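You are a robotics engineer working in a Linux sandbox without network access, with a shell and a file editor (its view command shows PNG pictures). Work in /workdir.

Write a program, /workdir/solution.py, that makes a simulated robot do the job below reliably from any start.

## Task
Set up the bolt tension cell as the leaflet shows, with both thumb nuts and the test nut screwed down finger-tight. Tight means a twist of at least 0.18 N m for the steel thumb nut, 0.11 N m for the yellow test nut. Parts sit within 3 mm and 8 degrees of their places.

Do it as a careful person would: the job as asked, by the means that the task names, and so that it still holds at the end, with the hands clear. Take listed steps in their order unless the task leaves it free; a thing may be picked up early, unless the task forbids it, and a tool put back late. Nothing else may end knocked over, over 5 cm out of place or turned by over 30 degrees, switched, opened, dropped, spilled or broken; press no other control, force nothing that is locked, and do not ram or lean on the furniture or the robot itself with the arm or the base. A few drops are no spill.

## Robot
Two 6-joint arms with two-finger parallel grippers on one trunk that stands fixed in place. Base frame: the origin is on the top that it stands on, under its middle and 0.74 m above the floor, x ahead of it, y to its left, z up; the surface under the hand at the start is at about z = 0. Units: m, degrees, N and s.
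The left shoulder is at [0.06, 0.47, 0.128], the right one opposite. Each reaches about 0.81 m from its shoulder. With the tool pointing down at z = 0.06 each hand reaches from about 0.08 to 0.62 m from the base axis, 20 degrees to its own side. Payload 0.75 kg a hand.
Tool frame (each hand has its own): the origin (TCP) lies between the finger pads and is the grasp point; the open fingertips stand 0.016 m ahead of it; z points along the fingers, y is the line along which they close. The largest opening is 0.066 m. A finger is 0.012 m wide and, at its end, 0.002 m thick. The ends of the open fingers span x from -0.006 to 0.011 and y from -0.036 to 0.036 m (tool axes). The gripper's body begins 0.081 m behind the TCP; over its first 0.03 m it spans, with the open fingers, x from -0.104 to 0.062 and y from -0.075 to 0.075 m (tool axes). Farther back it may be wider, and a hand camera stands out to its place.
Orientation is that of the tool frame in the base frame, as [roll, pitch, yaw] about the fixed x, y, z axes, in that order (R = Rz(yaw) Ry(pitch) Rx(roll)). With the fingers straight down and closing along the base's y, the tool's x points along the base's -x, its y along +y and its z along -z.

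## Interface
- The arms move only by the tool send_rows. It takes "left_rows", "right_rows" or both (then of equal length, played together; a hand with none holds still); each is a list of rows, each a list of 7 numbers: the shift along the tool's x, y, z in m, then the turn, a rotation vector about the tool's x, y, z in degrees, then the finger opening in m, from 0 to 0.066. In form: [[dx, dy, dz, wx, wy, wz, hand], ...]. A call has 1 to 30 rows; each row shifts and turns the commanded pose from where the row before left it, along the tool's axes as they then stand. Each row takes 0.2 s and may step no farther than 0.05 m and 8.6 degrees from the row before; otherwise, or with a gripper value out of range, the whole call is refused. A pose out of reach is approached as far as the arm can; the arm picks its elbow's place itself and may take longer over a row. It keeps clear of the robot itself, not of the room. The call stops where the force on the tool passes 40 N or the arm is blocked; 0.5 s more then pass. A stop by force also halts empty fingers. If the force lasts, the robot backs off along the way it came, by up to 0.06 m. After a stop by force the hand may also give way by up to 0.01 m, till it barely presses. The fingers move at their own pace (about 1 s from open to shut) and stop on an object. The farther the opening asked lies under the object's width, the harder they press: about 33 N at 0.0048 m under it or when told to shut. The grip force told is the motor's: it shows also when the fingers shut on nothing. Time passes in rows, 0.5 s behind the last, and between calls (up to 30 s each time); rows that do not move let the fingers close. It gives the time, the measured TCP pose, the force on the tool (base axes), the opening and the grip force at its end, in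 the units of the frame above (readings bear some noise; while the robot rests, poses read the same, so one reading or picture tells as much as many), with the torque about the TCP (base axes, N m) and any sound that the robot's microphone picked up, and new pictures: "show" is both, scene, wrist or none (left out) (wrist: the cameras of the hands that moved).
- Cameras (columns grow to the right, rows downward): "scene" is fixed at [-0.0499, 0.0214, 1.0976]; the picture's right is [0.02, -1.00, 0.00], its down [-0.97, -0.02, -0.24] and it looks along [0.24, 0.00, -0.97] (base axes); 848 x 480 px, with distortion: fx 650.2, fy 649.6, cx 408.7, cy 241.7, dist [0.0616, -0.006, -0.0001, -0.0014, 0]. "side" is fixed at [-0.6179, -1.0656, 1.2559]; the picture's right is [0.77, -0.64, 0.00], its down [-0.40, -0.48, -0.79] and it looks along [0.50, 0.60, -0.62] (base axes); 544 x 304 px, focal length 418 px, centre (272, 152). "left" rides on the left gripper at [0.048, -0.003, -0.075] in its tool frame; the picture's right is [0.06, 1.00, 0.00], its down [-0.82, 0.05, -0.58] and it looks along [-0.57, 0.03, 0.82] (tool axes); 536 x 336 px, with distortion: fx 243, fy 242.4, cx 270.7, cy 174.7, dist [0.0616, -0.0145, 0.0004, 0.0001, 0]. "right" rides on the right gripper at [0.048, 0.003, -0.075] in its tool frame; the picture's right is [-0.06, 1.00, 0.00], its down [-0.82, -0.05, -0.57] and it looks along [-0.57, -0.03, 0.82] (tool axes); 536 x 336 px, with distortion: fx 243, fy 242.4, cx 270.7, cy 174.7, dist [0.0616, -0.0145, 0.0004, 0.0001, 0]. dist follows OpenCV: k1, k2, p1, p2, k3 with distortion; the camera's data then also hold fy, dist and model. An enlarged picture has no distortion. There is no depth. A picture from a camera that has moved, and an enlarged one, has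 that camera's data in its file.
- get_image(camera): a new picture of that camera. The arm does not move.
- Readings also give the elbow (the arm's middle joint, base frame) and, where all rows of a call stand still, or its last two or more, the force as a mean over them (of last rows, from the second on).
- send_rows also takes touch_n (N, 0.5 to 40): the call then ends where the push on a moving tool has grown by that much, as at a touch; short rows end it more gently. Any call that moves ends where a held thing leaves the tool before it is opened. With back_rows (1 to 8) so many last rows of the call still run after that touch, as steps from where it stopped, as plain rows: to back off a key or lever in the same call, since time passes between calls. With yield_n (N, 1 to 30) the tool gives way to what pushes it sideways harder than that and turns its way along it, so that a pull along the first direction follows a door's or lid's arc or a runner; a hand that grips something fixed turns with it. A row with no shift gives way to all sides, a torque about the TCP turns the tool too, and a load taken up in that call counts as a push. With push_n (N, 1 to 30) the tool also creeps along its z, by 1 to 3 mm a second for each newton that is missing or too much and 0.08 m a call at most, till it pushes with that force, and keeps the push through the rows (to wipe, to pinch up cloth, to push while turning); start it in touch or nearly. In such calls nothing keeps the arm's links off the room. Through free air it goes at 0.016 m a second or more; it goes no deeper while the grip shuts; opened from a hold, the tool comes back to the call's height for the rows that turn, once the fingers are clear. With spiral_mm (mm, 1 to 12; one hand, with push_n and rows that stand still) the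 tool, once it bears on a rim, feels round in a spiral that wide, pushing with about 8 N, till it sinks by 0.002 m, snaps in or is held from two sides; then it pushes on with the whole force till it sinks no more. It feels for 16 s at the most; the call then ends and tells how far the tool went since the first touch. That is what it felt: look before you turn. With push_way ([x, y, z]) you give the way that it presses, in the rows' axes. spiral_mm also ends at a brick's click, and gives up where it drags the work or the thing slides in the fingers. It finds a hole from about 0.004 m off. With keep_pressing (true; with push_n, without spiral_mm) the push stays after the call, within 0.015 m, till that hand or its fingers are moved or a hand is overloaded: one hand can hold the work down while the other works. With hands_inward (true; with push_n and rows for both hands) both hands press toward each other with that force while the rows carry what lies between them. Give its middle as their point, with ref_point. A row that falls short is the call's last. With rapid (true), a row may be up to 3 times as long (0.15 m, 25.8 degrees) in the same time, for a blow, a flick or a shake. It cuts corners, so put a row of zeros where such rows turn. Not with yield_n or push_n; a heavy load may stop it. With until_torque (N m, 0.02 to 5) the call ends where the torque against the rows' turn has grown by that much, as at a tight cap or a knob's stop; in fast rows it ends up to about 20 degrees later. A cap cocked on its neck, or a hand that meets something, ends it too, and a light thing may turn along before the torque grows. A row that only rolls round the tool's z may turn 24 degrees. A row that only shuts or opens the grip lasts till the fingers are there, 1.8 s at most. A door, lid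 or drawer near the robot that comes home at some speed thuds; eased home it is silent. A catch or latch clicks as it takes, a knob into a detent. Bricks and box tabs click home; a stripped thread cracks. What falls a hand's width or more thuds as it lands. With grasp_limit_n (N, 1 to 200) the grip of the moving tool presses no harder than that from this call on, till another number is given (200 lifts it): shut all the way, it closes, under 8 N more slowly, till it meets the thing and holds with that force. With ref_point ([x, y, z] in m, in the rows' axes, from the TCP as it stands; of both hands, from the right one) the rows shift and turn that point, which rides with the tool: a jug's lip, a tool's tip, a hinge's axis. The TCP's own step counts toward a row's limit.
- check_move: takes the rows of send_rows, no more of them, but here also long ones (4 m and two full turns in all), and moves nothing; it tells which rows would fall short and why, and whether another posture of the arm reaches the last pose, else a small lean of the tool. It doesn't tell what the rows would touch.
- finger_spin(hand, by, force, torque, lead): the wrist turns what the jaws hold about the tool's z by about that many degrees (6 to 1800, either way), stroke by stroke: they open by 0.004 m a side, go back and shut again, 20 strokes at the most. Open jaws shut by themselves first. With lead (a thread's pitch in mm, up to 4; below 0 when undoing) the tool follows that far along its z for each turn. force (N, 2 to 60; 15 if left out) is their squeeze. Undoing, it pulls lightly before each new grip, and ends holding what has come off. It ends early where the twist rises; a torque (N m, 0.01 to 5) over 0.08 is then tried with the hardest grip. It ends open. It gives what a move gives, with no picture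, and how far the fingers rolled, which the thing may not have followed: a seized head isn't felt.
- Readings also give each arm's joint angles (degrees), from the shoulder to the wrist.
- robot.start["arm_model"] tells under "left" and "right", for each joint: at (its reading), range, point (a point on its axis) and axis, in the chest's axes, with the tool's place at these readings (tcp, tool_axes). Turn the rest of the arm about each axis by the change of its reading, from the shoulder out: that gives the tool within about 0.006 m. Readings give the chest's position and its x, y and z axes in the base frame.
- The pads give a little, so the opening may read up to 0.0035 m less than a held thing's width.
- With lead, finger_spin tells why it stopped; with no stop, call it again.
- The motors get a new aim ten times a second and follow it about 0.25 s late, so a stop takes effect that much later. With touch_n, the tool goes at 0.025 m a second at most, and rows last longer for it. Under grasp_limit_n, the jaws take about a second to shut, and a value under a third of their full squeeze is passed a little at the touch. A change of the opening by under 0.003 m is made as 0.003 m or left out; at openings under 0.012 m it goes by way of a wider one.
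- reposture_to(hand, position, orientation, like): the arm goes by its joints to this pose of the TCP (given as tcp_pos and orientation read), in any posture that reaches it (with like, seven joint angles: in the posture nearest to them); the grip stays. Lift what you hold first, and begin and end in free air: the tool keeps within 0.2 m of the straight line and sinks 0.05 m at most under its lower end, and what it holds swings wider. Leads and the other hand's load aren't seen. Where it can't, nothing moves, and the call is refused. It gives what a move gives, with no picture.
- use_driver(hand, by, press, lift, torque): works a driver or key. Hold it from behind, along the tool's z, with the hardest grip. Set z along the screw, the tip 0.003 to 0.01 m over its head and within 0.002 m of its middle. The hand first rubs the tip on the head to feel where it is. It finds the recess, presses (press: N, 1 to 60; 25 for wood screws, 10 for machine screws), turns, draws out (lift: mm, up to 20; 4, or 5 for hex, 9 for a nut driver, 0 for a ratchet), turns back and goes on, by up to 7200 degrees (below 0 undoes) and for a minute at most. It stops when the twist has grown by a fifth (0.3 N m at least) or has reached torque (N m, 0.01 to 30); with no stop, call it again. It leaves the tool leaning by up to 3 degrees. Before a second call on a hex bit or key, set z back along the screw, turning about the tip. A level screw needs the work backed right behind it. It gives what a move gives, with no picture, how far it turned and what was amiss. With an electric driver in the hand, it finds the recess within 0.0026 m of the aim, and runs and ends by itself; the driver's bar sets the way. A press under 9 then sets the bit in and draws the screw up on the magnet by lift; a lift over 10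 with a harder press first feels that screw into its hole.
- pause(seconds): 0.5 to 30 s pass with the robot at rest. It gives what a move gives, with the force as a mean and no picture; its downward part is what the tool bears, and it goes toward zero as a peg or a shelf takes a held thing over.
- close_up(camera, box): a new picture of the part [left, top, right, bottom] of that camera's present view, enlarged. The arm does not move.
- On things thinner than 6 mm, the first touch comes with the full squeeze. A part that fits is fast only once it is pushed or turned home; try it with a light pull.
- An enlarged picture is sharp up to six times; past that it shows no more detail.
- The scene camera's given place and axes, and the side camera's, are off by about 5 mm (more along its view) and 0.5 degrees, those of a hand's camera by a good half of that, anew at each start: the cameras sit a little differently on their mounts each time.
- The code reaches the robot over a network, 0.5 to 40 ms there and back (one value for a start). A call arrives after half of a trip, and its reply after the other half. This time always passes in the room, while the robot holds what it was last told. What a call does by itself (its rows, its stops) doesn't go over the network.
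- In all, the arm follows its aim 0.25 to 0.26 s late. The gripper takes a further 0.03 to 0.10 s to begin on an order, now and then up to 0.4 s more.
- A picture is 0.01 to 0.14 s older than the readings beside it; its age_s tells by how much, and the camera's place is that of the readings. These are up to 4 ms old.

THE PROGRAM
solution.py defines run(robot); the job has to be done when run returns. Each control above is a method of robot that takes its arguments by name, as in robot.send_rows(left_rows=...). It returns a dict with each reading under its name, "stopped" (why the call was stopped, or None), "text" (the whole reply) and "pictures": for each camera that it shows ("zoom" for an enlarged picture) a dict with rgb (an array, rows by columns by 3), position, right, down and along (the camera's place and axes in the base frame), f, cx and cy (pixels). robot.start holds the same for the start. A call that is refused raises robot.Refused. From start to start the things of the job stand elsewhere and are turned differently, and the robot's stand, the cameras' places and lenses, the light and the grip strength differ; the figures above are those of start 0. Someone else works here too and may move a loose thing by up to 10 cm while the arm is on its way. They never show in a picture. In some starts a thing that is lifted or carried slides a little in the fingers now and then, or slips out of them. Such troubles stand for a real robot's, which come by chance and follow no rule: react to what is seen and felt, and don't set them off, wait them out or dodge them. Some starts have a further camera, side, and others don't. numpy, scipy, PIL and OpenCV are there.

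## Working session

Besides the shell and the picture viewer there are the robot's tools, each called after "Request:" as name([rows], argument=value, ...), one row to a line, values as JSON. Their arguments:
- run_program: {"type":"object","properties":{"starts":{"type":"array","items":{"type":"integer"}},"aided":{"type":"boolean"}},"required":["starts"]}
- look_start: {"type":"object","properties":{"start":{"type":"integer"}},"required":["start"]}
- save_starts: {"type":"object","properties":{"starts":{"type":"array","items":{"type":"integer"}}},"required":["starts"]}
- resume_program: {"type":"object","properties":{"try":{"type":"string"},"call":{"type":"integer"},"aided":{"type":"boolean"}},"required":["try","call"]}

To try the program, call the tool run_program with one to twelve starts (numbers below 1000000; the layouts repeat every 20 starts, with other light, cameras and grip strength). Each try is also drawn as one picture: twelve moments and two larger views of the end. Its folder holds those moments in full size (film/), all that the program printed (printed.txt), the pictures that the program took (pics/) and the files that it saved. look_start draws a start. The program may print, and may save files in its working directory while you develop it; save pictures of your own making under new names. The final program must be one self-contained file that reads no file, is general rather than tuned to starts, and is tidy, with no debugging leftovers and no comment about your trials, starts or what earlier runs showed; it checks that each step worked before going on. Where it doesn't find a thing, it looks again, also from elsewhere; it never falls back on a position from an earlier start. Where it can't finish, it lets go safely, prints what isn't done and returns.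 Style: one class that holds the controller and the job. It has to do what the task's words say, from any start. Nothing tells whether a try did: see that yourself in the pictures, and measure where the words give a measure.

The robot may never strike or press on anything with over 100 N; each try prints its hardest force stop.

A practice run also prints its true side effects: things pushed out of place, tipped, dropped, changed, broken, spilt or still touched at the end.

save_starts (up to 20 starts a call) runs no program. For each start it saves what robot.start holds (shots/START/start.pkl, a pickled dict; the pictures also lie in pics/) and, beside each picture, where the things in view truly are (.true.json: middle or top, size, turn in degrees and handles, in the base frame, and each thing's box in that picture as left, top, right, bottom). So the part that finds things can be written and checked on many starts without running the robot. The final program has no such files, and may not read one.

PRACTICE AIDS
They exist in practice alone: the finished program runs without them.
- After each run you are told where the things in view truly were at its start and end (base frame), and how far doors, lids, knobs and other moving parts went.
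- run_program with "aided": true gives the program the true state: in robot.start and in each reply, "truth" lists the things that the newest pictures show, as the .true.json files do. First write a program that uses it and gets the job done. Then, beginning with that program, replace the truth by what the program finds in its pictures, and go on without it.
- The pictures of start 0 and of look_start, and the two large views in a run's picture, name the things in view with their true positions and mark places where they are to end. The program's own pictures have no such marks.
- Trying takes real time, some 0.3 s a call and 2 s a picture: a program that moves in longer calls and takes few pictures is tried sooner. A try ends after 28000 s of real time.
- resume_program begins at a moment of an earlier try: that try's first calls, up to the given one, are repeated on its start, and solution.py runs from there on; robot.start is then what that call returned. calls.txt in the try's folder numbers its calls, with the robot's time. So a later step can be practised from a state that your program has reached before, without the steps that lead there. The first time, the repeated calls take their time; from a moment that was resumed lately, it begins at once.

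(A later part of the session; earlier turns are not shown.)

```bash
cd /workdir && cat src/shapes.py src/robot_model.py; cat dev/mk.sh dev/full.py dev/harness.py
```

```text
from core import *

# ------------------------------------------------------------------ the things of the job
# A part has its origin in its middle and its z along its bore or shank. The board and the base
# have theirs on the table, with x along the line of the studs.

BOARD_TOP, POCKET_FLOOR, BASE_TOP, STUD_TOP, BOLT_TOP, STUD = 12.0, 24.0, 34.0, 88.8, 107.6, 55.0


def tube(outer, bore, z0, z1, bevel, bore_bevel):
    rims = ((outer - bevel, 0), (outer, bevel), (bore + bore_bevel, 0), (bore, bore_bevel))
    waist = max(bevel, bore_bevel)
    return join(circles(*[rim for r, down in rims for rim in ((r, z0 + down), (r, z1 - down))]),
                wall(outer, z0 + bevel, z1 - bevel), solid(z0, z1, (outer - bevel, 0, 0), (bore + bore_bevel, 0, 0)),
                solid(z0 + waist, z1 - waist, (outer, 0, 0), (bore, 0, 0)))


def prism(outline, z0, z1, bevel, *holes):
    """A bevelled slab; `outline(inset)` gives its polygon."""
    return join(loop(outline(bevel), z0, z1), loop(outline(0), z0 + bevel, z1 - bevel),
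                posts(outline(0), z0 + bevel, z1 - bevel), solid(z0, z1, outline(bevel), *holes),
                solid(z0 + bevel, z1 - bevel, outline(0), *holes))


def box(a, b):
    return lambda inset: rectangle(a - 2 * inset, b - 2 * inset)


def nut(across):
    return lambda inset: hexagon(across - 2 * inset)


def pin(r, z0, z1, tip_r, tip_length, at=(0, 0)):
    return join(circles((tip_r, z1), (r, z1 - tip_length), at=at), wall(r, z0, z1 - tip_length, at),
                solid(z0, z1 - tip_length, (r, *at)), solid(z0, z1, (tip_r, *at)))


def block(a, b, x, y, top):
    return solid(BOARD_TOP, top, rectangle(a, b) + (x, y))


BOARD = shape(loop(rectangle(800, 260), BOARD_TOP), solid(0, BOARD_TOP, rectangle(800, 260)),
              loop(rectangle(170, 20) + (0, -117), BOARD_TOP),
              loop(rectangle(36, 36) + (-150, 50), 20), circles((11.5, 20), at=(-150, 50)), block(36, 36, -150, 50, 20),
              block(8, 50, 165, 55, 20), block(8, 50, 235, 55, 20),
              *[block(27, 27, x, y, 20) for x in (-74.5, 74.5) for y in (-39.5, 39.5)],
              *[pin(4, BOARD_TOP, 26, 3.2, 0.8, (x, -40)) for x in (-230, 230)],
              solid(BOARD_TOP, 21, (9, 150, -40)), solid(BOARD_TOP, 27, (5.5, 150, -40)))
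BASE = shape(loop(rectangle(159.1, 89.1), BASE_TOP), loop(rectangle(160, 90), BASE_TOP - 0.7),
             loop(rectangle(39.6, 31.6), BASE_TOP), loop(rectangle(36.8, 28.8), BASE_TOP - 1.5, POCKET_FLOOR),
             solid(BOARD_TOP, BASE_TOP - 1.5, rectangle(160, 90), rectangle(36.8, 28.8)),
             solid(BOARD_TOP, BASE_TOP - 0.7, rectangle(160, 90), rectangle(38.4, 30.4)),
             solid(BOARD_TOP, BASE_TOP, rectangle(159.1, 89.1), rectangle(39.6, 31.6)),
             *[pin(3.97, BASE_TOP, STUD_TOP, 2.63, 2.2, (x, 0)) for x in (-STUD, STUD)])
FITTINGS = shape({'solids': BOARD.solids[1:]})
TABLE = shape(solid(-30, 0, rectangle(3000, 3000)))
LEAFLET = shape(loop(rectangle(420, 305) + (0, 152.5), 0), solid(-30, -0.1, rectangle(420, 305) + (0, 152.5)))
LEAFLET_ON_BOARD = shift(y=139, z=1) @ spin(X, 59)


def part_kind(name, form, mass, grips, depth, step=15, flips=True, warm=False, sides=((0, 90),)):
    """`grips` are (turn, width) across it, `depth` is how far the fingertips go below its top, `step`
    the turn after which it looks the same, `flips` whether either end may be up, `warm` whether it is
    yellow or orange, and `sides` the (turn, tip) after which it lies on its side."""
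    hull = np.array([(*p, z) for z0, z1, outer, holes in form.solids for z in (z0, z1)
                     for outline in (outer, *holes) for p in points_along(outline)])
    faces = [(np.eye(4), range(0, step, 15 if step == 15 else 6))]
    faces += [(spin(Y, tip) @ spin(Z, turned), range(0, 180 if flips else 360, 10)) for turned, tip in sides]
    faces += [(spin(Y, 180), faces[0][1])] * (not flips and name != 'bolt')
    return Record(name=name, shape=form, hull=hull, height=float(np.ptp(hull[:, 2])), radius=np.linalg.norm(hull, axis=1).max(),
                  lever=np.abs(hull[:, :2]).max() if step > 15 else 3, mass=mass, grips=grips, depth=depth, step=step,
                  flips=flips, warm=warm, faces=faces)


def points_along(outline):
    if isinstance(outline, tuple):
        angles = np.arange(16) * np.pi / 8
        return outline[0] * np.c_[np.cos(angles), np.sin(angles)] + outline[1:]
    return np.vstack([np.linspace(a, b, 1 + int(np.linalg.norm(b - a) / 5), endpoint=False)
                      for a, b in zip(outline, np.roll(outline, -1, 0))])


def all_round(width, step=15, first=0):
    return [(yaw, width) for yaw in range(first, 360, step)]


HOLDER = part_kind('holder', shape(prism(box(36, 28), -12, 12, 0.55, hexagon(21)), loop(hexagon(21), 12),
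                                   loop(hexagon(18.8), 10.7), solid(-12, 4, rectangle(30, 26))),
                   0.17, all_round(28, 180) + all_round(36, 180, 90), 8.5, 180, False, sides=((0, 90), (90, 90)))
BOLT = part_kind('bolt', shape(prism(nut(18), -33.8, -26.2, 0.7), pin(5.85, -26.2, 33.8, 4.3, 2.4), circles((5.85, -26.2))),
                 0.07, all_round(12), 36, 60, False, True, ((0, 93),))
RING = part_kind('ring', shape(tube(21.7, 6.55, -11.1, 11.1, 0.9, 1.0),
                               circles((12.8, 11.2), (19.85, 11.2), (21.75, 7.8), (21.75, -7.8))),
                 0.23, all_round(43.4), 14, warm=True)
SLEEVE = part_kind('sleeve', shape(tube(8.95, 4.55, -18.6, 18.6, 0.6, 0.85)), 0.05, all_round(18), 16)
PLATE = part_kind('plate', shape(prism(box(140, 40), -5, 5, 0.45, (12.3, 0, 0), (5.3, STUD, 0), (5.3, -STUD, 0)),
                                 circles((12.3, 5), (11.5, 4)),
                                 *[circles((5.3, 5), (4.45, 4), at=(x, 0)) for x in (-STUD, STUD)]),
                  0.4, all_round(40, 180), 8, 180, sides=())
THUMB_NUT = part_kind('thumb nut', shape(tube(13.05, 4.22, -3.5, 7.55, 0.6, 0.38), tube(7.5, 4.22, -7.55, -3.5, 0.4, 0.38)),
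                      0.04, all_round(26), 10, flips=False)
BUSH = part_kind('bush', shape(tube(10.95, 6.55, -12.1, 12.1, 0.6, 1.0)), 0.05, all_round(22), 8, warm=True)
WASHER = part_kind('washer', shape(tube(13.68, 6.52, -2.05, 2.05, 0.48, 0.45)), 0.01, all_round(27.4), 6.5, sides=())
TEST_NUT = part_kind('test nut', shape(prism(nut(18), -5.4, 5.4, 0.55, (6.95, 0, 0)), circles((6.95, 5.4), (6.95, -5.4))),
                     0.02, all_round(18, 60, 30) + all_round(20.8, 60), 8, 60, warm=True)


def step_for(kind, entry, seat, x=0.0, guide=None, lead=0.0, tight=0.0):
    """`entry` and `seat` are the heights of the part's underside where it first meets the cell and where it
    ends, `x` its place along the studs' line, `guide` the kind of part that it goes in or on, if not the
    base. A nut has its thread's `lead` in mm and is `tight` at that many N m."""
    return Record(kind=kind, entry=entry + kind.height / 2, seat=seat + kind.height / 2, x=x, guide=guide,
                  lead=lead, tight=tight, done=False)


def leaflet_steps():
    return [step_for(HOLDER, BASE_TOP, POCKET_FLOOR),
            step_for(BOLT, 48.0, 40.0, guide=HOLDER),
            step_for(RING, BOLT_TOP, 48.0, guide=BOLT),
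            *[step_for(SLEEVE, STUD_TOP, BASE_TOP, x) for x in (-STUD, STUD)],
            step_for(PLATE, STUD_TOP, 71.2),
            *[step_for(THUMB_NUT, STUD_TOP, 81.2, x, lead=1.25, tight=0.18) for x in (-STUD, STUD)],
            step_for(BUSH, BOLT_TOP, 70.2, guide=BOLT),
            step_for(WASHER, BOLT_TOP, 94.4, guide=BOLT),
            step_for(TEST_NUT, BOLT_TOP, 98.5, guide=BOLT, lead=1.75, tight=0.11)]
from core import *

# ------------------------------------------------------------------ the arms

SHOULDERS = {'left': np.array([60.0, 470, 128]), 'right': np.array([60.0, -470, 128])}
JOINT_AXES = (Z, Y, Y, Z, Y, Z)
LINKS = np.array([[0, 0, 0], [59.5, 0, 300], [0, 0, 300], [0, 0, 0], [0, 0, 0], [0, 0, 200]])
JOINT_LOW = np.array([-170, -100, 24, -170, 12, -170]) * DEG
JOINT_HIGH = np.array([170, 66, 168, 170, 122, 170]) * DEG
DOWN = frame(np.diag([-1.0, 1, -1]))
WIDEST = 66.0

JOINT_SCATTER = 0.1 * DEG
JOINT_CHOICES = np.array(list(np.ndindex(*[2] * 6))[1:])

# Sizes of the terms of error_terms; the last six change from posture to posture.
ERROR_SIZES = np.r_[[2.0] * 6, [0.8] * 5, 0.6, 0.6, 2, 2, 10, 10, 5, [0.6] * 3, [0.25] * 3]

# Corners of a finger's outline as the hand camera sees it; y counts outward from the pad.
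FINGER = np.array([[12.3, 11.42, -6.47], [8.45, 0.06, 15.33], [-1.69, -0.13, 14.75], [-23.67, 6.1, -45.31]])
FINGER_SHADOW = np.array([[14.8, 400, -20.7], [14.8, 18.8, -20.7], *FINGER[1:3], [-33, 8.6, -70], [-33, 400, -70]])

# Points over the gripper's body, its camera and the wrist.
HAND_BODY = np.array([*product(np.linspace(-104, 62, 12), np.linspace(-75, 75, 11), (-81, -111)),
                      *product((38, 52, 68), (-22, 0, 22), (-64, -90)),
                      *product((-55, 0, 55), (-55, 0, 55), (-150, -195, -240))])


def chain(side, q):
    """The tool's pose at these joint angles, and a point on each joint's axis and its direction."""
    R, p = np.eye(3), SHOULDERS[side]
    points, axes = [], []
    for angle, axis, link in zip(q, JOINT_AXES, LINKS):
        points.append(p)
        axes.append(R @ axis)
        R = R @ turn(axis * angle)
        p = p + R @ link
    return frame(R, p), points, axes


def joints_for(side, poses):
    """The joint angles for one pose or many; the elbow is straight for those out of reach."""
    poses = np.asarray(poses)
    wrist = poses[..., :3, 3] - poses[..., :3, 2] * LINKS[5, 2] - SHOULDERS[side]
    upper, fore, crank = np.linalg.norm(LINKS[1]), LINKS[2, 2], np.arctan2(LINKS[1, 0], LINKS[1, 2])
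    bend = np.arccos(np.clip(((wrist ** 2).sum(-1) - upper ** 2 - fore ** 2) / (2 * upper * fore), -1, 1))
    swing = np.arctan2(wrist[..., 1], wrist[..., 0])
    lean = (np.arctan2(np.hypot(wrist[..., 0], wrist[..., 1]), wrist[..., 2])
            - np.arctan2(fore * np.sin(bend), upper + fore * np.cos(bend)))
    forearm = Rotation.from_euler('ZY', np.stack([swing, lean + bend], -1).reshape(-1, 2)).as_matrix()
    M = (forearm.transpose(0, 2, 1) @ poses[..., :3, :3].reshape(-1, 3, 3)).reshape(poses.shape[:-2] + (3, 3))
    return np.stack([swing, lean - crank, bend + crank, np.arctan2(M[..., 1, 2], M[..., 0, 2]),
                     np.arccos(np.clip(M[..., 2, 2], -1, 1)), np.arctan2(M[..., 2, 1], -M[..., 2, 0])], -1)


def joint_room(q):
    """Degrees left to the nearest joint limit."""
    return np.minimum(q - JOINT_LOW, JOINT_HIGH - q).min(-1) / DEG


def joint_lag(side, q, load):
    """How far each joint's command has to lead it while it turns backward and forward, with a load in kg."""
    T, points, axes = chain(side, q)
    elbow, tool = (np.cross(p - points[1], -Z) @ axes[1] / 300 for p in (points[2], T[:3, 3]))
    backward = [-0.16, -0.89 - 1.24 * elbow - (0.51 + 0.95 * load) * tool, -0.78 - 0.4 * load, -0.2, -0.27, -0.22]
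    forward = [0.18, 0.3 - 0.29 * elbow - (0.24 + 0.3 * load) * tool, 0.1, 0.2, 0.24, 0.22]
    return np.array([backward, forward]) * DEG


def error_terms(side, q):
    """Twists of the tool per unit of joint offset, sag, stand tilt, link length, stand shift and the rest."""
    T, points, axes = chain(side, q)
    tcp = T[:3, 3]

    def about(axis, point):
        return np.r_[np.cross(axis, tcp - point), axis] * DEG

    joints = [about(a, p) for a, p in zip(axes, points)]
    loads = ((1, points[2]), (1, points[3]), (2, points[3]), (3, tcp), (4, tcp))
    sags = [joints[j] * (np.cross(Z, load - points[j]) @ axes[j]) / 300 for j, load in loads]
    lengths = [np.r_[unit(points[j + 1] - points[j]), 0, 0, 0] for j in (1, 2)]
    return np.array([*joints, *sags, about(X, points[0]), about(Y, points[0]), *lengths,
                     *np.eye(6)[:3], *np.eye(6)[:3], *(np.eye(6)[3:] * DEG)]).T


def both_fingers(points, opening):
    return [(np.asarray(points) + [0, opening / 2, 0]) * [1, side, 1] for side in (-1, 1)]


def hand_points(opening):
    """Points over the fingers and the rest of the hand, in the tool's frame."""
    finger = []
    for back in (0, 3, 6, 10, 15, 21, 28, 36, 45, 55, 66, 78, 90):
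        xs = np.linspace(-2.5 - 0.37 * back, 9 + 0.18 * back, 3 + back // 12)
        ys = np.linspace(0.1 * max(back - 15, 0), 2 + 0.48 * back, 2 + back // 15)
        finger += [(x, y, 15.6 - back) for x in xs for y in ys]
    return np.vstack(both_fingers(finger, opening) + [HAND_BODY])


def blend(A, B, share):
    return nudge(difference(B, A) * share, A[:3, 3]) @ A


def between(side, A, B, share):
    """A pose on the straight line from A to B, turned as the joints would turn it."""
    q0, q1 = joints_for(side, [A, B])
    return frame(chain(side, q0 + share * (q1 - q0))[0][:3, :3], A[:3, 3] + share * (B - A)[:3, 3])


def within_reach(side, pose):
    """The pose, leant towards or away from the shoulder as little as the arm needs to get there."""
    axis = unit(np.cross(pose[:3, 3] - SHOULDERS[side], Z))
    leant = np.array([nudge(np.r_[0, 0, 0, axis * a * DEG], pose[:3, 3]) @ pose for a in sorted(range(-30, 31, 3), key=abs)])
    return leant[np.argmax(np.minimum(joint_room(joints_for(side, leant)), 3))]


def arch(heights):
    """The indices of the corners of the lowest arch over these heights."""
    corners = [0]
    while corners[-1] < len(heights) - 1:
        k = corners[-1]
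        slopes = (heights[k + 1:] - heights[k]) / np.arange(1, len(heights) - k)
        corners.append(len(heights) - 1 - int(np.argmax(slopes[::-1])))
    return corners


def raised(T, height):
    return shift(z=height) @ T


def tilt(T):
    return float(np.arccos(np.clip(T[2, 2], -1, 1)) / DEG)


def outside(outline, points):
    """How far points lie outside an outline, seen along z."""
    if isinstance(outline, tuple):
        return np.hypot(points[..., 0] - outline[1], points[..., 1] - outline[2]) - outline[0]
    normals = unit((np.roll(outline, -1, 0) - outline) @ [[0, -1], [1, 0]])
    return (points[..., :2] @ normals.T - (outline * normals).sum(1)).max(-1)


def gap(body, points):
    """The distance of each point from a body's solids, holes left aside; below zero inside."""
    local = apply(inverse(body.T), points)
    return np.min([np.maximum(outside(outer, local), np.maximum(z0 - local[..., 2], local[..., 2] - z1))
                   for z0, z1, outer, _ in body.shape.solids], 0)
#!/bin/bash
# mk.sh module : dev solution.py running a frozen copy of src+dev
d=/workdir/snap/$(date +%m%d_%H%M%S); mkdir -p $d; cp /workdir/src/*.py /workdir/dev/*.py $d
cat > /workdir/solution.py <<F
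import sys,os
os.environ['OMP_NUM_THREADS']='1'
sys.path[:0]=['$d']
def run(robot):
    import harness,$1
    $1.main(harness.Logger(robot))
F
from harness import *
def main(robot):
    j=Dev(robot)
    try: j.run()
    except Exception:
        j.say(traceback.format_exc()); raise
    finally: j.say('END t',robot.last.get('time'),'cpu %.0f'%time.process_time())
import sys,pickle,os,time,traceback,glob
from dv import *
import job
from job import *
K=np.array([1,1,1,57.3,57.3,57.3])
def slim(r,keep):
    if keep or 'pictures' not in r: return r
    return {**r,'pictures':{}}
class Logger:
    """robot proxy that stores each reply (pictures only if keep)"""
    def __init__(s,robot,keep=False):
        s.r=robot; s.start=robot.start; s.Refused=robot.Refused; s.n=0; os.makedirs('log',exist_ok=True); s.keep=keep
        pickle.dump(('start',{},robot.start),open('log/0000.pkl','wb')); s.last=robot.start
    def __getattr__(s,name):
        def call(**k):
            r=getattr(s.r,name)(**k); s.n+=1
            if 'time' in r: s.last=r
            pickle.dump((name,k,slim(r,s.keep)),open(f'log/{s.n:04d}.pkl','wb'))
            return r
        return call
class End(BaseException): pass
class Replay:
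    class Refused(Exception): pass
    def __init__(s,run,stop=10**9,n=0):
        s.d=f'/workdir/runs/{run}/log'; s.n=0; s.start=s.load()[2]; s.stop=stop; s.last=s.start; s.n=n
    def load(s):
        p=f'{s.d}/{s.n:04d}.pkl'
        if not os.path.exists(p): raise End('no more')
        return pickle.load(open(p,'rb'))
    def __getattr__(s,name):
        def call(**k):
            s.n+=1
            if s.n>s.stop: raise End('stop')
            nm,kk,r=s.load()
            if nm!=name: raise End(f'diverged at {s.n}: {name} vs {nm}')
            if 'time' in r: s.last=r
            return r
        return call
def jpg(v):
    d={k:x for k,x in vars(v).items() if k not in('cache','shadow','rgb')}
    d['jpg']=cv2.imencode('.jpg',v.rgb,[cv2.IMWRITE_JPEG_QUALITY,96])[1]; d['shadow']=None if v.shadow is None else cv2.imencode('.png',v.shadow)[1]
    return d
def unjpg(d):
    d=dict(d)
    if 'jpg' in d:
        d['rgb']=cv2.imdecode(d.pop('jpg'),1); d['shadow']=None if d['shadow'] is None else cv2.imdecode(d['shadow'],0)
    return Record(**d,cache={})
class Dev(TensionCellJob):
    dump=True
    def say(s,*w): print(f'[{s.robot.n}]',*w,flush=True,file=sys.stdout if isinstance(s.robot,Replay) else open('say.txt','a'))
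    def store(s,vs,arm=None,subject=None):
        if not s.dump or isinstance(s.robot,Replay): return
        rec=dict(parts=[(p.kind.name,p.T,bool(arm) and p is arm.held) for p in s.parts],base=s.base.T,board=s.board.T,views=[jpg(v) for v in vs])
        if arm: rec.update(side=arm.side,tool=s.true_pose(arm),mount=arm.mount,reading=arm.reading,held=arm.held and arm.held.kind.name,grip=arm.grip)
        pickle.dump(rec,open(f'log/look_{s.robot.n:04d}.pkl','wb'))
    def look(s,arm,subject=None,focus=None,across=70):
        vs=super().look(arm,subject,focus,across); s.store(vs,arm); return vs
    def fit_held(s,arm,views):
        try: super().fit_held(arm,views)
        except Trouble: s.store(views,arm); raise
    def scene_view(s,focus):
        v=super().scene_view(focus); s.store([v]); return v
    def find_board(s):
        super().find_board(); s.store([s.overview])
    def carry_out(s,step):
        if not step.done: s.checkpoint(step.kind.name); super().carry_out(step)
    def recover(s,step):
        s.say('!! recover',traceback.format_exc()[-200:] if False else '',s.robot.last.get('stopped')); s.checkpoint('recover'); super().recover(step)
    def checkpoint(s,tag):
        if s.overview is not None: s.overview.cache={}
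        st={k:v for k,v in vars(s).items() if k!='robot'}
        if not isinstance(s.robot,Replay): pickle.dump(st,open(f'log/state_{s.robot.n:04d}.pkl','wb'))
        s.say('== checkpoint',tag,'t',s.robot.last.get('time'),'cpu %.0f'%time.process_time())
    def restore(s,path):
        vars(s).update(pickle.load(open(path,'rb')))
        for p in s.parts+s.not_there: p.kind=KINDS[p.kind.name]; p.shape=p.kind.shape
        done=[t.done for t in s.steps]; s.steps=leaflet_steps()
        for t,d in zip(s.steps,done): t.done=d
        s.base.shape=BASE; s.board.shape=BOARD
    def seed(s,truth):
        for b in true_bodies(truth):
            if b.name=='board': s.board=b
            elif b.name=='base': s.base=b
            else: b.kind=KINDS[b.name]; b.match=1; s.remember(b)
        s.leaflet=body_of(LEAFLET,s.board.T@LEAFLET_ON_BOARD); s.furniture+=[s.board,s.base,s.leaflet]
def looks(run):
    for f in sorted(glob.glob(f'/workdir/runs/{run}/log/look_*.pkl')): yield int(f[-8:-4]),f
def load_look(f):
    r=pickle.load(open(f,'rb')); vs=[unjpg(v) for v in r['views']]
    bs=[]
    for n,T,h in [('board',r['board'],False),('base',r['base'],False)]+r['parts']:
        if T is None: continue
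        b=body_of(SHAPES[n],T); b.name=n; b.held=h; bs.append(b)
    return r,vs,bs
```

```bash
cd /workdir && cat src/core.py
```

```text
from itertools import product
from types import SimpleNamespace as Record

import cv2
import numpy as np
from scipy.spatial.transform import Rotation

DEG = np.pi / 180
X, Y, Z = np.eye(3)


# ------------------------------------------------------------------ poses

def turn(vector):
    return cv2.Rodrigues(np.asarray(vector, float))[0]


def turn_vector(R):
    return Rotation.from_matrix(R).as_rotvec()


def turn_onto(a, b):
    """The least turn that takes one unit vector to another."""
    axis = np.cross(a, b)
    return turn(axis * np.arctan2(np.linalg.norm(axis), a @ b) / (np.linalg.norm(axis) + 1e-12))


def frame(R=None, p=(0, 0, 0)):
    T = np.eye(4)
    T[:3, :3] = np.eye(3) if R is None else R
    T[:3, 3] = p
    return T


def shift(x=0.0, y=0.0, z=0.0):
    return frame(p=(x, y, z))


def spin(axis, degrees):
    return frame(turn(axis * degrees * DEG))


def inverse(T):
    return frame(T[:3, :3].T, -T[:3, :3].T @ T[:3, 3])


def apply(T, points):
    return np.asarray(points, float) @ T[:3, :3].T + T[:3, 3]


def nudge(twist, pivot):
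    """The motion that shifts by twist[:3] and turns by twist[3:] about the pivot."""
    R = turn(twist[3:])
    return frame(R, pivot + twist[:3] - R @ pivot)


def difference(A, B):
    """The twist, about B's origin, that takes B to A."""
    return np.r_[A[:3, 3] - B[:3, 3], turn_vector(A[:3, :3] @ B[:3, :3].T)]


def unit(v):
    return v / np.linalg.norm(v, axis=-1, keepdims=True)


def spread(x=0.0, y=0.0, z=0.0, rx=0.0, ry=0.0, rz=0.0, axes=None):
    """Columns of the twists by which a pose may be off (mm and degrees)."""
    sizes = np.array([x, y, z, rx * DEG, ry * DEG, rz * DEG])
    L = np.diag(sizes)[:, sizes > 0]
    return L if axes is None else np.kron(np.eye(2), axes[:3, :3]) @ L


# ------------------------------------------------------------------ shapes

def join(*pieces):
    return {k: [e for p in pieces for e in p.get(k, [])] for k in ('lines', 'circles', 'walls', 'solids')}


def shape(*pieces):
    """Edges to be seen in pictures, and solids that hide them and stand in the hand's way."""
    return Record(**join(*pieces))


def circles(*rings, at=(0, 0)):
    return {'circles': [(np.array([*at, z]), r) for r, z in rings]}


def wall(r, z0, z1, at=(0, 0)):
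    return {'walls': [(np.array(at, float), r, z0, z1)]}


def rectangle(a, b):
    return np.array([[a, b], [-a, b], [-a, -b], [a, -b]]) / 2


def hexagon(across):
    angles = (np.arange(6) * 60 + 30) * DEG
    return across / np.sqrt(3) * np.c_[np.cos(angles), np.sin(angles)]


def loop(polygon, *heights):
    return {'lines': [(np.r_[a, z], np.r_[b, z]) for z in heights
                      for a, b in zip(polygon, np.roll(polygon, -1, 0))]}


def posts(polygon, z0, z1):
    return {'lines': [(np.r_[a, z0], np.r_[a, z1]) for a in polygon]}


def solid(z0, z1, outer, *holes):
    """A slab between two heights; outlines are convex polygons or (radius, x, y)."""
    return {'solids': [(z0, z1, outer, holes)]}


def crossing(outline, origin, rays, t0, t1, grow):
    """Clips the ray intervals to an outline that is grown by a margin."""
    o, d = origin[:, :2], rays[:, :2]
    if isinstance(outline, tuple):
        o = o - outline[1:]
        a = (d * d).sum(1) + 1e-12
        middle = -(o * d).sum(1) / a
        half = np.sqrt(np.maximum(middle ** 2 - ((o * o).sum(1) - (outline[0] + grow) ** 2) / a, 0))
        return np.maximum(t0, middle - half), np.minimum(t1, middle + half)
    normals = unit((np.roll(outline, -1, 0) - outline) @ [[0, -1], [1, 0]])
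    rate = d @ normals.T + 1e-12
    t = ((outline * normals).sum(1) + grow - o @ normals.T) / rate
    return (np.maximum(t0, np.where(rate < 0, t, -np.inf).max(1)),
            np.minimum(t1, np.where(rate > 0, t, np.inf).min(1)))


def hidden(body, points, eye, margin=0.12):
    """Which points a body hides from the eye."""
    back = inverse(body.T)
    origin = apply(back, points)
    rays = apply(back, eye) - origin
    length = np.linalg.norm(rays, axis=1)
    rays /= length[:, None]
    inside = np.zeros(len(points))
    for z0, z1, outer, holes in body.shape.solids:
        ends = (np.array([[z0 + margin], [z1 - margin]]) - origin[:, 2]) / (rays[:, 2] + 1e-12)
        t0, t1 = crossing(outer, origin, rays, np.maximum(ends.min(0), 0), np.minimum(ends.max(0), length), -margin)
        inside += np.maximum(t1 - t0, 0)
        for hole in holes:
            h0, h1 = crossing(hole, origin, rays, t0, t1, margin)
            inside -= np.maximum(h1 - h0, 0)
    return inside > 0.02


def outline_points(body, view, spacing):
    """Points and tangents, in the body's frame, along its edges about `spacing` pixels apart."""
    eye = apply(inverse(body.T), view.T[:3, 3])
    lines = list(body.shape.lines)
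    for at, r, z0, z1 in body.shape.walls:
        way = eye[:2] - at
        far = np.linalg.norm(way)
        if far > 1.2 * r:
            for side in (-1, 1):
                angle = np.arctan2(way[1], way[0]) + side * np.arccos(r / far)
                foot = at + r * np.array([np.cos(angle), np.sin(angle)])
                lines.append((np.r_[foot, z0], np.r_[foot, z1]))
    points, tangents = [], []
    for a, b in lines:
        way = unit(b - a)
        nearest = a + way * np.clip((eye - a) @ way, 0, np.linalg.norm(b - a)) - eye
        seen = np.linalg.norm(np.cross(b - a, unit(nearest))) * view.f / np.linalg.norm(nearest)
        n = int(np.clip(seen / spacing, 1, 300))
        points.append(a + (np.arange(n)[:, None] + 0.5) / n * (b - a))
        tangents.append(np.tile(way, (n, 1)))
    for centre, r in body.shape.circles:
        n = int(np.clip(6 * r * view.f / np.linalg.norm(centre - eye) / spacing, 10, 160))
        angles = np.arange(n) * 2 * np.pi / n
        points.append(centre + r * np.c_[np.cos(angles), np.sin(angles), np.zeros(n)])
        tangents.append(np.c_[-np.sin(angles), np.cos(angles), np.zeros(n)])
    groups = np.repeat(np.arange(len(points)), [len(p) for p in points])
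    return np.vstack(points), np.vstack(tangents), groups


# ------------------------------------------------------------------ pictures

def make_view(picture):
    """A picture without distortion, with its camera's given pose in mm."""
    axes = np.array([picture['right'], picture['down'], picture['along']], float).T
    u, _, vt = np.linalg.svd(axes)
    rgb = np.ascontiguousarray(picture['rgb'])
    centre = np.array([picture['cx'], picture['cy']], float) - 0.5
    if picture.get('dist') is not None:
        K = np.array([[picture['f'], 0, centre[0]], [0, picture.get('fy', picture['f']), centre[1]], [0, 0, 1]])
        square = K.copy()
        square[1, 1] = picture['f']
        rgb = cv2.undistort(rgb, K, np.asarray(picture['dist'], float), None, square)
    return view_of(rgb, float(picture['f']), centre, frame(u @ vt, 1000 * np.asarray(picture['position'], float)))


def view_of(rgb, f, centre, T):
    return Record(rgb=rgb, f=f, centre=centre, size=np.array(rgb.shape[1::-1]), T=T, shadow=None, only=None, cache={})


def project(view, points):
    local = apply(inverse(view.T), points)
    return local[..., :2] / np.maximum(local[..., 2:], 1e-3) * view.f + view.centre


def back_project(view, pixels, height):
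    """Where the rays through these pixels meet a level plane."""
    pixels = np.asarray(pixels, float)
    rays = np.concatenate([(pixels - view.centre) / view.f, np.ones_like(pixels[..., :1])], -1) @ view.T[:3, :3].T
    return view.T[:3, 3] + rays * (height - view.T[2, 3]) / rays[..., 2:]


def smoothed(view, sigma):
    if sigma not in view.cache:
        tone = 16 * np.sqrt(view.rgb.astype(np.float32) + 6)
        view.cache[sigma] = cv2.GaussianBlur(tone, (0, 0), sigma)
    return view.cache[sigma]


def edge_field(view, sigma):
    """Per pixel, the edge direction as a doubled angle, near length 1 on clear edges."""
    if ('field', sigma) not in view.cache:
        image = smoothed(view, sigma)
        gx, gy = (cv2.Sobel(image, cv2.CV_32F, dx, 1 - dx, ksize=1) / 2 for dx in (1, 0))
        xx, yy, xy = (gx * gx).sum(2), (gy * gy).sum(2), (gx * gy).sum(2)
        floor = max((5.0 / sigma) ** 2, 6 * np.median((xx + yy)[::4, ::4]))
        view.cache['field', sigma] = np.dstack([xx - yy, 2 * xy]) / (xx + yy + floor)[..., None]
    return view.cache['field', sigma]


def lookup(image, pixels):
    pixels = np.asarray(pixels, np.float32)
    return cv2.remap(image, pixels[..., 0], pixels[..., 1], cv2.INTER_LINEAR, borderMode=cv2.BORDER_REPLICATE)


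def visible_edges(view, body, others=(), spacing=3.0, border=3):
    """The points of a body's edges that the view shows, with their pixels and image normals."""
    local, tangents, groups = outline_points(body, view, spacing)
    points = apply(body.T, local)
    pixels = project(view, points)
    along = project(view, points + 0.05 * tangents @ body.T[:3, :3].T) - pixels
    depth = (points - view.T[:3, 3]) @ view.T[:3, 2]
    keep = (depth > 20) & (pixels > border).all(1) & (pixels < view.size - 1 - border).all(1)
    keep &= np.linalg.norm(along, axis=1) * depth > 0.005 * view.f
    keep &= view.only is None or view.only is body
    if view.shadow is not None:
        column, row = pixels[keep].astype(int).T
        beside = np.abs(apply(inverse(view.T @ view.hand), points[keep])[:, 1]) > view.between
        keep[keep] = ~(beside & (view.shadow[row, column] > 0))
    for other in [body] + [o for o in others if o is not body]:
        if keep.any():
            keep[keep] = ~hidden(other, points[keep], view.T[:3, 3])
    return Record(body=body, view=view, local=local[keep], pixels=pixels[keep], groups=groups[keep],
                  normals=unit(along[keep] @ [[0, 1], [-1, 0]]))


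def doubled(normals):
    return np.c_[normals[:, 0] ** 2 - normals[:, 1] ** 2, 2 * normals[:, 0] * normals[:, 1]]


def support(edges, sigma=1.0):
    """Per edge point, how clearly the picture has an edge of that direction there (up to 1)."""
    if not len(edges.pixels):
        return np.zeros(0)
    return (lookup(edge_field(edges.view, sigma), edges.pixels[None])[0] * doubled(edges.normals)).sum(1)


def best_shifts(view, pixels, normals, reach, sigma, count=1):
    """The image shifts, within reach, at which edge points find the most support: (score, shift)."""
    field = edge_field(view, sigma)
    reach = int(reach)
    low = np.floor(pixels.min(0)).astype(int) - 1
    size = np.ceil(pixels.max(0)).astype(int) + 2 - low
    template = np.zeros((size[1], size[0], 2), np.float32)
    column, row = (np.rint(pixels).astype(int) - low).T
    np.add.at(template, (row, column), doubled(normals) / len(pixels))
    corner = np.float32([[1, 0, reach - low[0]], [0, 1, reach - low[1]]])
    patch = cv2.warpAffine(field, corner, tuple(int(s) for s in size + 2 * reach), flags=cv2.INTER_NEAREST)
    scores = cv2.matchTemplate(patch, template, cv2.TM_CCORR)
    found = []
    for _ in range(count):
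        _, score, _, at = cv2.minMaxLoc(scores)
        found.append((score, np.array(at, float) - reach))
        cv2.circle(scores, at, int(3 * sigma + 1), -1, -1)
    return found


def edge_candidates(edges, reach, sigma):
    """Along each normal, the offsets and strengths of the picture's edges."""
    step = max(0.5, sigma / 2)
    offsets = np.arange(-np.ceil(reach / step) - 2, np.ceil(reach / step) + 3) * step
    pixels = edges.pixels[:, None] + offsets[:, None] * edges.normals[:, None]
    side = edges.normals[:, None] @ [[0, 1], [-1, 0]] * sigma
    image = smoothed(edges.view, sigma)
    before, middle, after = (lookup(image, pixels + k * side) for k in (-1, 0, 1))
    profile = (before + middle + after) / 3
    across = np.linalg.norm(profile[:, 2:] - profile[:, :-2], axis=2) / (2 * step)
    lengthwise = np.linalg.norm(after - before, axis=2)[:, 2:-2] / (2 * sigma)
    a, b, c = across[:, :-2], across[:, 1:-1], across[:, 2:]
    places = offsets[2:-2] + step * np.clip(0.5 * (a - c) / np.minimum(a - 2 * b + c, -1e-6), -0.5, 0.5)
    clear = np.maximum(b - 1.5 * lengthwise, 0) * sigma
    strength = np.where((b >= a) & (b > c), clear ** 2 / (clear ** 2 + 16) * (1 + clear / 20), 0)
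    best = np.argsort(-strength, axis=1)[:, :5]
    return np.take_along_axis(places, best, 1), np.take_along_axis(strength, best, 1)


def fit(views, bodies, camera=None, windows=(6, 3, 1.5, 0.8), others=(), spacing=3.0):
    """Fits poses to the pictures' edges, from wide search windows (pixels) to narrow ones.

    Bodies with a `free` spread move, and so does the views' one camera if `camera` has one;
    each is drawn towards its `prior` pose. Returns the covariance of each one's twist.
    """
    movers = [b for b in [camera] + list(bodies) if b is not None and b.free is not None]
    starts = np.cumsum([0] + [m.free.shape[1] for m in movers])
    spans = {id(m): slice(a, b) for m, a, b in zip(movers, starts, starts[1:])}
    mounts = [inverse(camera.T) @ v.T for v in views] if camera else None
    information = np.eye(starts[-1])
    for window in windows:
        sigma = 0.8 if window < 2 else 1.2 if window < 5 else 2.0
        found = [visible_edges(v, b, [*bodies, *others], spacing) for v in views for b in bodies]
        found = [e for e in found if len(e.pixels)]
        for e in found:
            e.places, e.strength = edge_candidates(e, 2.5 * window, sigma)
            e.share = 1 / np.sqrt(1 + np.bincount(e.groups)[e.groups] / 12)
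        for width in window * np.array([1.0, 0.8, 0.65, 0.5]):
            information = np.eye(starts[-1])
            pull = np.concatenate([np.linalg.pinv(m.free) @ difference(m.prior, m.T) for m in movers])
            for e in found:
                points = apply(e.body.T, e.local)
                local = apply(inverse(e.view.T), points)
                flat = local[:, :2] / local[:, 2:]
                moved = ((flat * e.view.f + e.view.centre - e.pixels) * e.normals).sum(1)
                misses = e.places - moved[:, None]
                belief = e.strength * np.exp(-0.5 * (misses / width) ** 2)
                total = belief.sum(1)
                miss = (belief * misses).sum(1) / (total + 1e-9)
                weight = e.share * total / (total + 0.2) / (width + 0.3) ** 2
                slope = np.c_[e.normals, -(e.normals * flat).sum(1)] * e.view.f / local[:, 2:] @ e.view.T[:3, :3].T
                J = np.zeros((len(points), starts[-1]))
                for mover, sign in ((e.body, 1), (camera, -1)):
                    if id(mover) in spans:
                        J[:, spans[id(mover)]] = sign * np.c_[slope, np.cross(points - mover.T[:3, 3], slope)] @ mover.free
                information += J.T @ (J * weight[:, None])
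                pull += J.T @ (weight * miss)
            step = np.linalg.solve(information, pull)
            for m in movers:
                m.T = nudge(m.free @ step[spans[id(m)]], m.T[:3, 3]) @ m.T
            if camera:
                for view, mount in zip(views, mounts):
                    view.T = camera.T @ mount
    covariance = np.linalg.inv(information)
    for m in movers:
        m.covariance = m.free @ covariance[spans[id(m)], spans[id(m)]] @ m.free.T


def body_of(form, T, free=None, prior=None):
    return Record(shape=form, T=T.copy(), free=free, prior=T.copy() if prior is None else prior.copy())


def agreement(views, bodies, others=()):
    """The mean support of the bodies' edges and the number of points it rests on."""
    values = np.concatenate([support(visible_edges(v, b, [*bodies, *others])) for v in views for b in bodies])
    return (float(values.mean()) if len(values) > 15 else 0.0), len(values)


def best_fit(views, form, guesses, free, others=()):
    """The body fitted from whichever guess the first view bears out best, with its `match`."""
    trials = [body_of(form, T, free) for T in guesses]
    for trial in trials:
        fit(views[:1], [trial], None, (4, 2.5), others)
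        match, count = agreement(views[:1], [trial], others)
        trial.score = (match - 0.25) * count ** 0.5
    best = max(trials, key=lambda t: t.score)
    fit(views, [best], None, (3, 1.8, 1.1, 0.8), others)
    best.match = agreement(views, [best], others)[0]
    return best
```

```bash
cd /workdir && cat src/finder.py; cat dev/calls.py dev/jcalls.py dev/show.py; nproc; free -g
```

```text
from core import *
from shapes import *
from robot_model import *

# ------------------------------------------------------------------ finding things in pictures


def crop_box(whole, focus, across):
    """The part of a view that shows about `across` mm, top to bottom, around a point."""
    share = np.clip(across * whole.f / np.linalg.norm(focus - whole.T[:3, 3]) / whole.size[1], 0.18, 1)
    half = whole.size / 2 * share
    middle = np.clip(project(whole, focus), half, whole.size - half)
    return np.r_[middle - half, middle + half].tolist()


def from_above(view):
    """The table as if seen from far above, 2 mm to a pixel, with the point that each pixel shows."""
    eye = frame(np.array([[0, -1.0, 0], [-1, 0, 0], [0, 0, -1]]), (300, 0, 1e5))
    top = view_of(np.zeros((320, 680, 3)), 5e4, np.array([340.0, 160]), eye)
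    top.points = back_project(top, np.dstack(np.meshgrid(*map(np.arange, top.size))), BOARD_TOP)
    pixels = project(view, top.points)
    top.rgb = lookup(view.rgb, pixels)
    top.seen = ((pixels > 0) & (pixels < view.size)).all(2)
    if view.shadow is not None:
        top.seen &= lookup(view.shadow, pixels) == 0
    return top


def reduced(view, scale):
    rgb = cv2.resize(view.rgb, None, fx=scale, fy=scale, interpolation=cv2.INTER_AREA)
    return view_of(rgb, view.f * scale, (view.centre + 0.5) * scale - 0.5, view.T)


def search_board(view):
    """The rough pose of the board with the base on it."""
    top, trials = from_above(view), []
    for yaw in np.arange(-120, -59, 1.0):
        T = shift(300) @ spin(Z, yaw)
        edges = [visible_edges(top, body_of(form, T)) for form in (BOARD, BASE)]
        pixels, normals = np.vstack([e.pixels for e in edges]), np.vstack([e.normals for e in edges])
        score, (u, v) = best_shifts(top, pixels, normals, 120, 2.0)[0]
        trials.append((score, yaw, shift(-2 * v, -2 * u) @ T))
    return max(trials)[2]


def blobs(view, board, leaflet, before=None):
    """Points where something small stands out from its surroundings or from an earlier view, likeliest first."""
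    top = from_above(view)
    tone = smoothed(top, 0.7)
    odd = np.linalg.norm(tone - cv2.medianBlur(np.clip(tone, 0, 255).astype(np.uint8), 41), axis=2)
    odd = np.minimum(odd, 70)
    if before is not None:
        odd += 3 * np.minimum(np.linalg.norm(tone - smoothed(from_above(before), 0.7), axis=2), 50)
    odd = cv2.GaussianBlur(odd * top.seen, (0, 0), 2.5) - 0.5 * cv2.GaussianBlur(odd * top.seen, (0, 0), 12)
    rows, columns = np.nonzero((odd == cv2.dilate(odd, np.ones((13, 13)))) & (odd > 5) & top.seen)
    points = top.points[rows, columns]
    rank = odd[rows, columns] / (1 + np.maximum(gap(board, points) - 40, 0) / (25 if before is None else 150))
    rank[hidden(leaflet, points + 25 * Z, view.T[:3, 3])] *= 0.15
    return points[np.argsort(-rank)]


def covers(body, point, eye, margin=7):
    """Whether the line of sight to a point on the board passes through a body or close by."""
    return gap(body, point + np.outer(np.arange(-12, 110, 4), eye - point) / eye[2]).min() < margin


def resting_height(kind, T, ground):
    """How high a part's middle is when it is lowered in this pose till it touches something."""
    points = apply(T, kind.hull)
    floor = np.zeros(len(points))
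    for body in ground:
        local = apply(inverse(body.T), points)
        for z0, z1, outer, holes in body.shape.solids:
            over = (outside(outer, local) < -1.5) & np.all([outside(h, local) > 1.5 for h in holes], 0)
            floor[over] = np.maximum(floor[over], (points[:, 2] + (z1 - local[:, 2]) * body.T[2, 2])[over])
    return T[2, 3] + (floor - points[:, 2]).max()


def at_rest(kind, T, eye, ground):
    """The pose moved along the line of sight to the lowest place where nothing is in its way."""
    def at(height):
        return frame(T[:3, :3], eye + (T[:3, 3] - eye) * (height - eye[2]) / (T[2, 3] - eye[2]))

    height = resting_height(kind, T, [])
    while height < 130 and resting_height(kind, at(height), ground) > height + 1:
        height += 2
    return at(min(height + 1, resting_height(kind, at(height), ground)))


def ways_to_lie(kind, board, point, leaning):
    """Orientations that a part may have here: on any of its faces, tipped over the board's edge,
    or, if `leaning`, propped up on anything."""
    ways = [spin(Z, yaw) @ face for face, yaws in kind.faces for yaw in yaws]
    local = apply(inverse(board.T), point)
    edges = ((-X * np.sign(local[1]), abs(local[1]) - 130), (Y * np.sign(local[0]), abs(local[0]) - 400))
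    axes = [board.T[:3, :3] @ axis for axis, beyond in edges if -10 < beyond < kind.radius + 10]
    ways += [spin(axis, lean) @ spin(Z, yaw) for axis in axes for lean in (15, 30) for yaw in kind.faces[0][1]]
    if leaning:
        ways += [spin(Z, way) @ spin(Y, lean) @ spin(Z, yaw - way) for way in range(0, 360, 30)
                 for lean in (15, 32, 50, 70) for yaw in kind.faces[0][1][::3]]
    return ways


def mute(view, bodies, sigma):
    """Takes the edges of known things out of a view's edge field."""
    mask = np.zeros(view.rgb.shape[:2], np.uint8)
    for body in bodies:
        column, row = np.rint(visible_edges(view, body, bodies, 1.0).pixels).astype(int).T
        mask[row, column] = 1
    edge_field(view, sigma)[cv2.dilate(mask, np.ones((5, 5))) > 0] = 0


def warmth(view, points):
    """How yellow or orange the picture is within the outline of these points: a low and a high value."""
    mask = np.zeros(view.rgb.shape[:2], np.uint8)
    cv2.fillConvexPoly(mask, cv2.convexHull(np.clip(project(view, points), -3e4, 3e4).astype(np.int32)), 1)
    red, _, blue = view.rgb[mask > 0].astype(float).T
    return np.percentile((red - blue) / (red + blue + 10), [30, 70]) if len(red) else np.zeros(2)


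def recognise(view, point, kinds, ground, wood, leaning=False):
    """The part that best explains the edges near a point, or None. `ground` starts with the board,
    and `wood` is the board's warmth."""
    eye = view.T[:3, 3]
    sharpness = view.f / np.linalg.norm(point - eye)
    coarse = reduced(view, min(1.5 / sharpness, 1))
    near = [b for b in ground if gap(b, point + 10 * Z) < 150]
    mute(coarse, near, 1.0)
    mute(view, near, 1.0)
    level = resting_height(WASHER, frame(p=point), near) + 10
    guesses = []
    for kind in kinds:
        found = []
        for way in ways_to_lie(kind, ground[0], point, leaning):
            body = body_of(kind.shape, frame(way[:3, :3], back_project(view, project(view, point), level)))
            edges = visible_edges(coarse, body)
            if len(edges.pixels) > 12:
                score, move = best_shifts(coarse, edges.pixels, edges.normals, 1.5 * (8 + kind.radius), 1.0)[0]
                body.T[:3, 3] = back_project(coarse, project(coarse, body.T[:3, 3]) + move, level)
                found.append(((score - 0.15) * len(edges.pixels) ** 0.5, kind, body))
        found = sorted(found, key=lambda g: -g[0])[:5 if leaning else 3]
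        guesses += [g for g in found if covers(g[2], point, eye, 9)]
    best = None
    for _, kind, body in sorted(guesses, key=lambda g: -g[0])[:10]:
        part = body_of(kind.shape, at_rest(kind, body.T, eye, near), spread(2, 2, 0, 6, 6, 8))
        low, high = warmth(view, apply(part.T, kind.hull)) - wood
        if high < 0.03 if kind.warm else low > -0.08:
            continue
        windows = sharpness * np.array([1.3, 0.8, 0.45, 0.3])
        fit([view], [part], None, windows, near)
        flat = body_of(kind.shape, at_rest(kind, levelled(kind, part.T), eye, near), spread(2, 2, 0, 0, 0, 8))
        fit([view], [flat], None, windows[1:], near)
        for trial, doubt in ((flat, 0.25), (part, 0.32)):
            trial.kind, trial.T = kind, at_rest(kind, trial.T, eye, near)
            trial.match, count = agreement([view], [trial], near)
            trial.score = (trial.match - doubt) * (count / sharpness) ** 0.5
            if best is None or trial.score > best.score:
                best = trial
    return best


def levelled(kind, T):
    """The pose set flat on the face that is nearest to the ground."""
    up = T[2, :3]
    ups = [face[2, :3] for face, _ in kind.faces]
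    options = [turn(Z * a * DEG) @ u for u in ups for a in range(0, 360, kind.step)]
    if kind.step <= 15:
        options = [np.r_[unit(up[:2] + 1e-9) * np.hypot(*u[:2]), u[2]] for u in ups]
    if kind.flips:
        options += [-u for u in options]
    flat = max(options, key=lambda u: u @ up)
    return T @ frame(turn_onto(flat, up))


def standard_pose(kind, T):
    """Of the poses that look the same, one with z up if it can be, and for a round part with y level."""
    if kind.flips and T[2, 2] < 0:
        T = T @ spin(X, 180)
    return T @ spin(Z, np.arctan2(T[2, 1], T[2, 0]) / DEG) if kind.step <= 15 and 8 < tilt(T) < 172 else T
from harness import *
import sys
run=sys.argv[1]; a,b=int(sys.argv[2]),int(sys.argv[3]); side=sys.argv[4]; only=len(sys.argv)>5
last=None
for n in range(max(a-6,1),b+1):
    nm,k,r=pickle.load(open(f'runs/{run}/log/{n:04d}.pkl','rb'))
    if 'time' not in r: continue
    R=Rotation.from_euler('xyz',r[side+'_orientation'],degrees=True).as_matrix(); T=frame(R,1000*np.array(r[side+'_tcp_pos'])); q=joints_for(side,T)/DEG
    rows=np.array(k.get(side+'_rows',np.zeros((0,7))))
    if n>=a and last is not None and (not only or 'until_torque' in k):
        print(n,len(rows),'roll %.1f'%rows[:,5].sum(),'did %.1f'%(q[5]-last[1][5]),'dp',(T-last[0])[:3,3],'F',r[side+'_contact_force'],'M',r[side+'_moment'],'w %.1f'%(r[side+'_grip_width']*1000),'g',r[side+'_grip_force'],(r['stopped'] or '')[:75])
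    last=T,q
from harness import *
import sys
# joint command vs reading per call, by integrating rows from last sync
run=sys.argv[1]; a,b=int(sys.argv[2]),int(sys.argv[3]); side=sys.argv[4]
cmd=None
for n in range(1,b+1):
    nm,k,r=pickle.load(open(f'runs/{run}/log/{n:04d}.pkl','rb'))
    if 'time' not in r: continue
    R=Rotation.from_euler('xyz',r[side+'_orientation'],degrees=True).as_matrix(); T=frame(R,1000*np.array(r[side+'_tcp_pos']))
    if nm=='reposture_to' and k['hand']==side: cmd=frame(Rotation.from_euler('xyz',k['orientation'],degrees=True).as_matrix(),1000*np.array(k['position']))
    rows=k.get(side+'_rows',[])
    for w in rows: cmd=cmd@frame(turn(np.array(w[3:6])*DEG),1000*np.array(w[:3]))
    note=''
    if rows and 'commanded pose is now' in r['text']: cmd=T; note='RESET '+str(r['stopped'])[:60]
    if n>=a and rows:
        q=joints_for(side,T)/DEG
        extra=[l for l in r['text'].splitlines() if not l.startswith(('left_','right_','chest','time')) and 'joints allow' not in l]
        print(n,len(rows),'q',q,'e',joints_for(side,cmd)/DEG-q,'F',r[side+'_contact_force'],note,extra or '')
from harness import *
import sys
# show.py run n[,n..] [raw] [cols]
run=sys.argv[1]; ims=[]
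for tok in sys.argv[2].split(','):
    n,_,k=tok.partition(':')
    r,vs,bs=load_look(f'runs/{run}/log/look_{int(n):04d}.pkl')
    for v in (vs if not k else [vs[int(k)]]): ims.append(v.rgb if 'raw' in sys.argv else draw(v,bs))
mont(ims,3)
2
               total        used        free      shared  buff/cache   available
Mem:               3           0           3           0           0           3
Swap:              0           0           0
```

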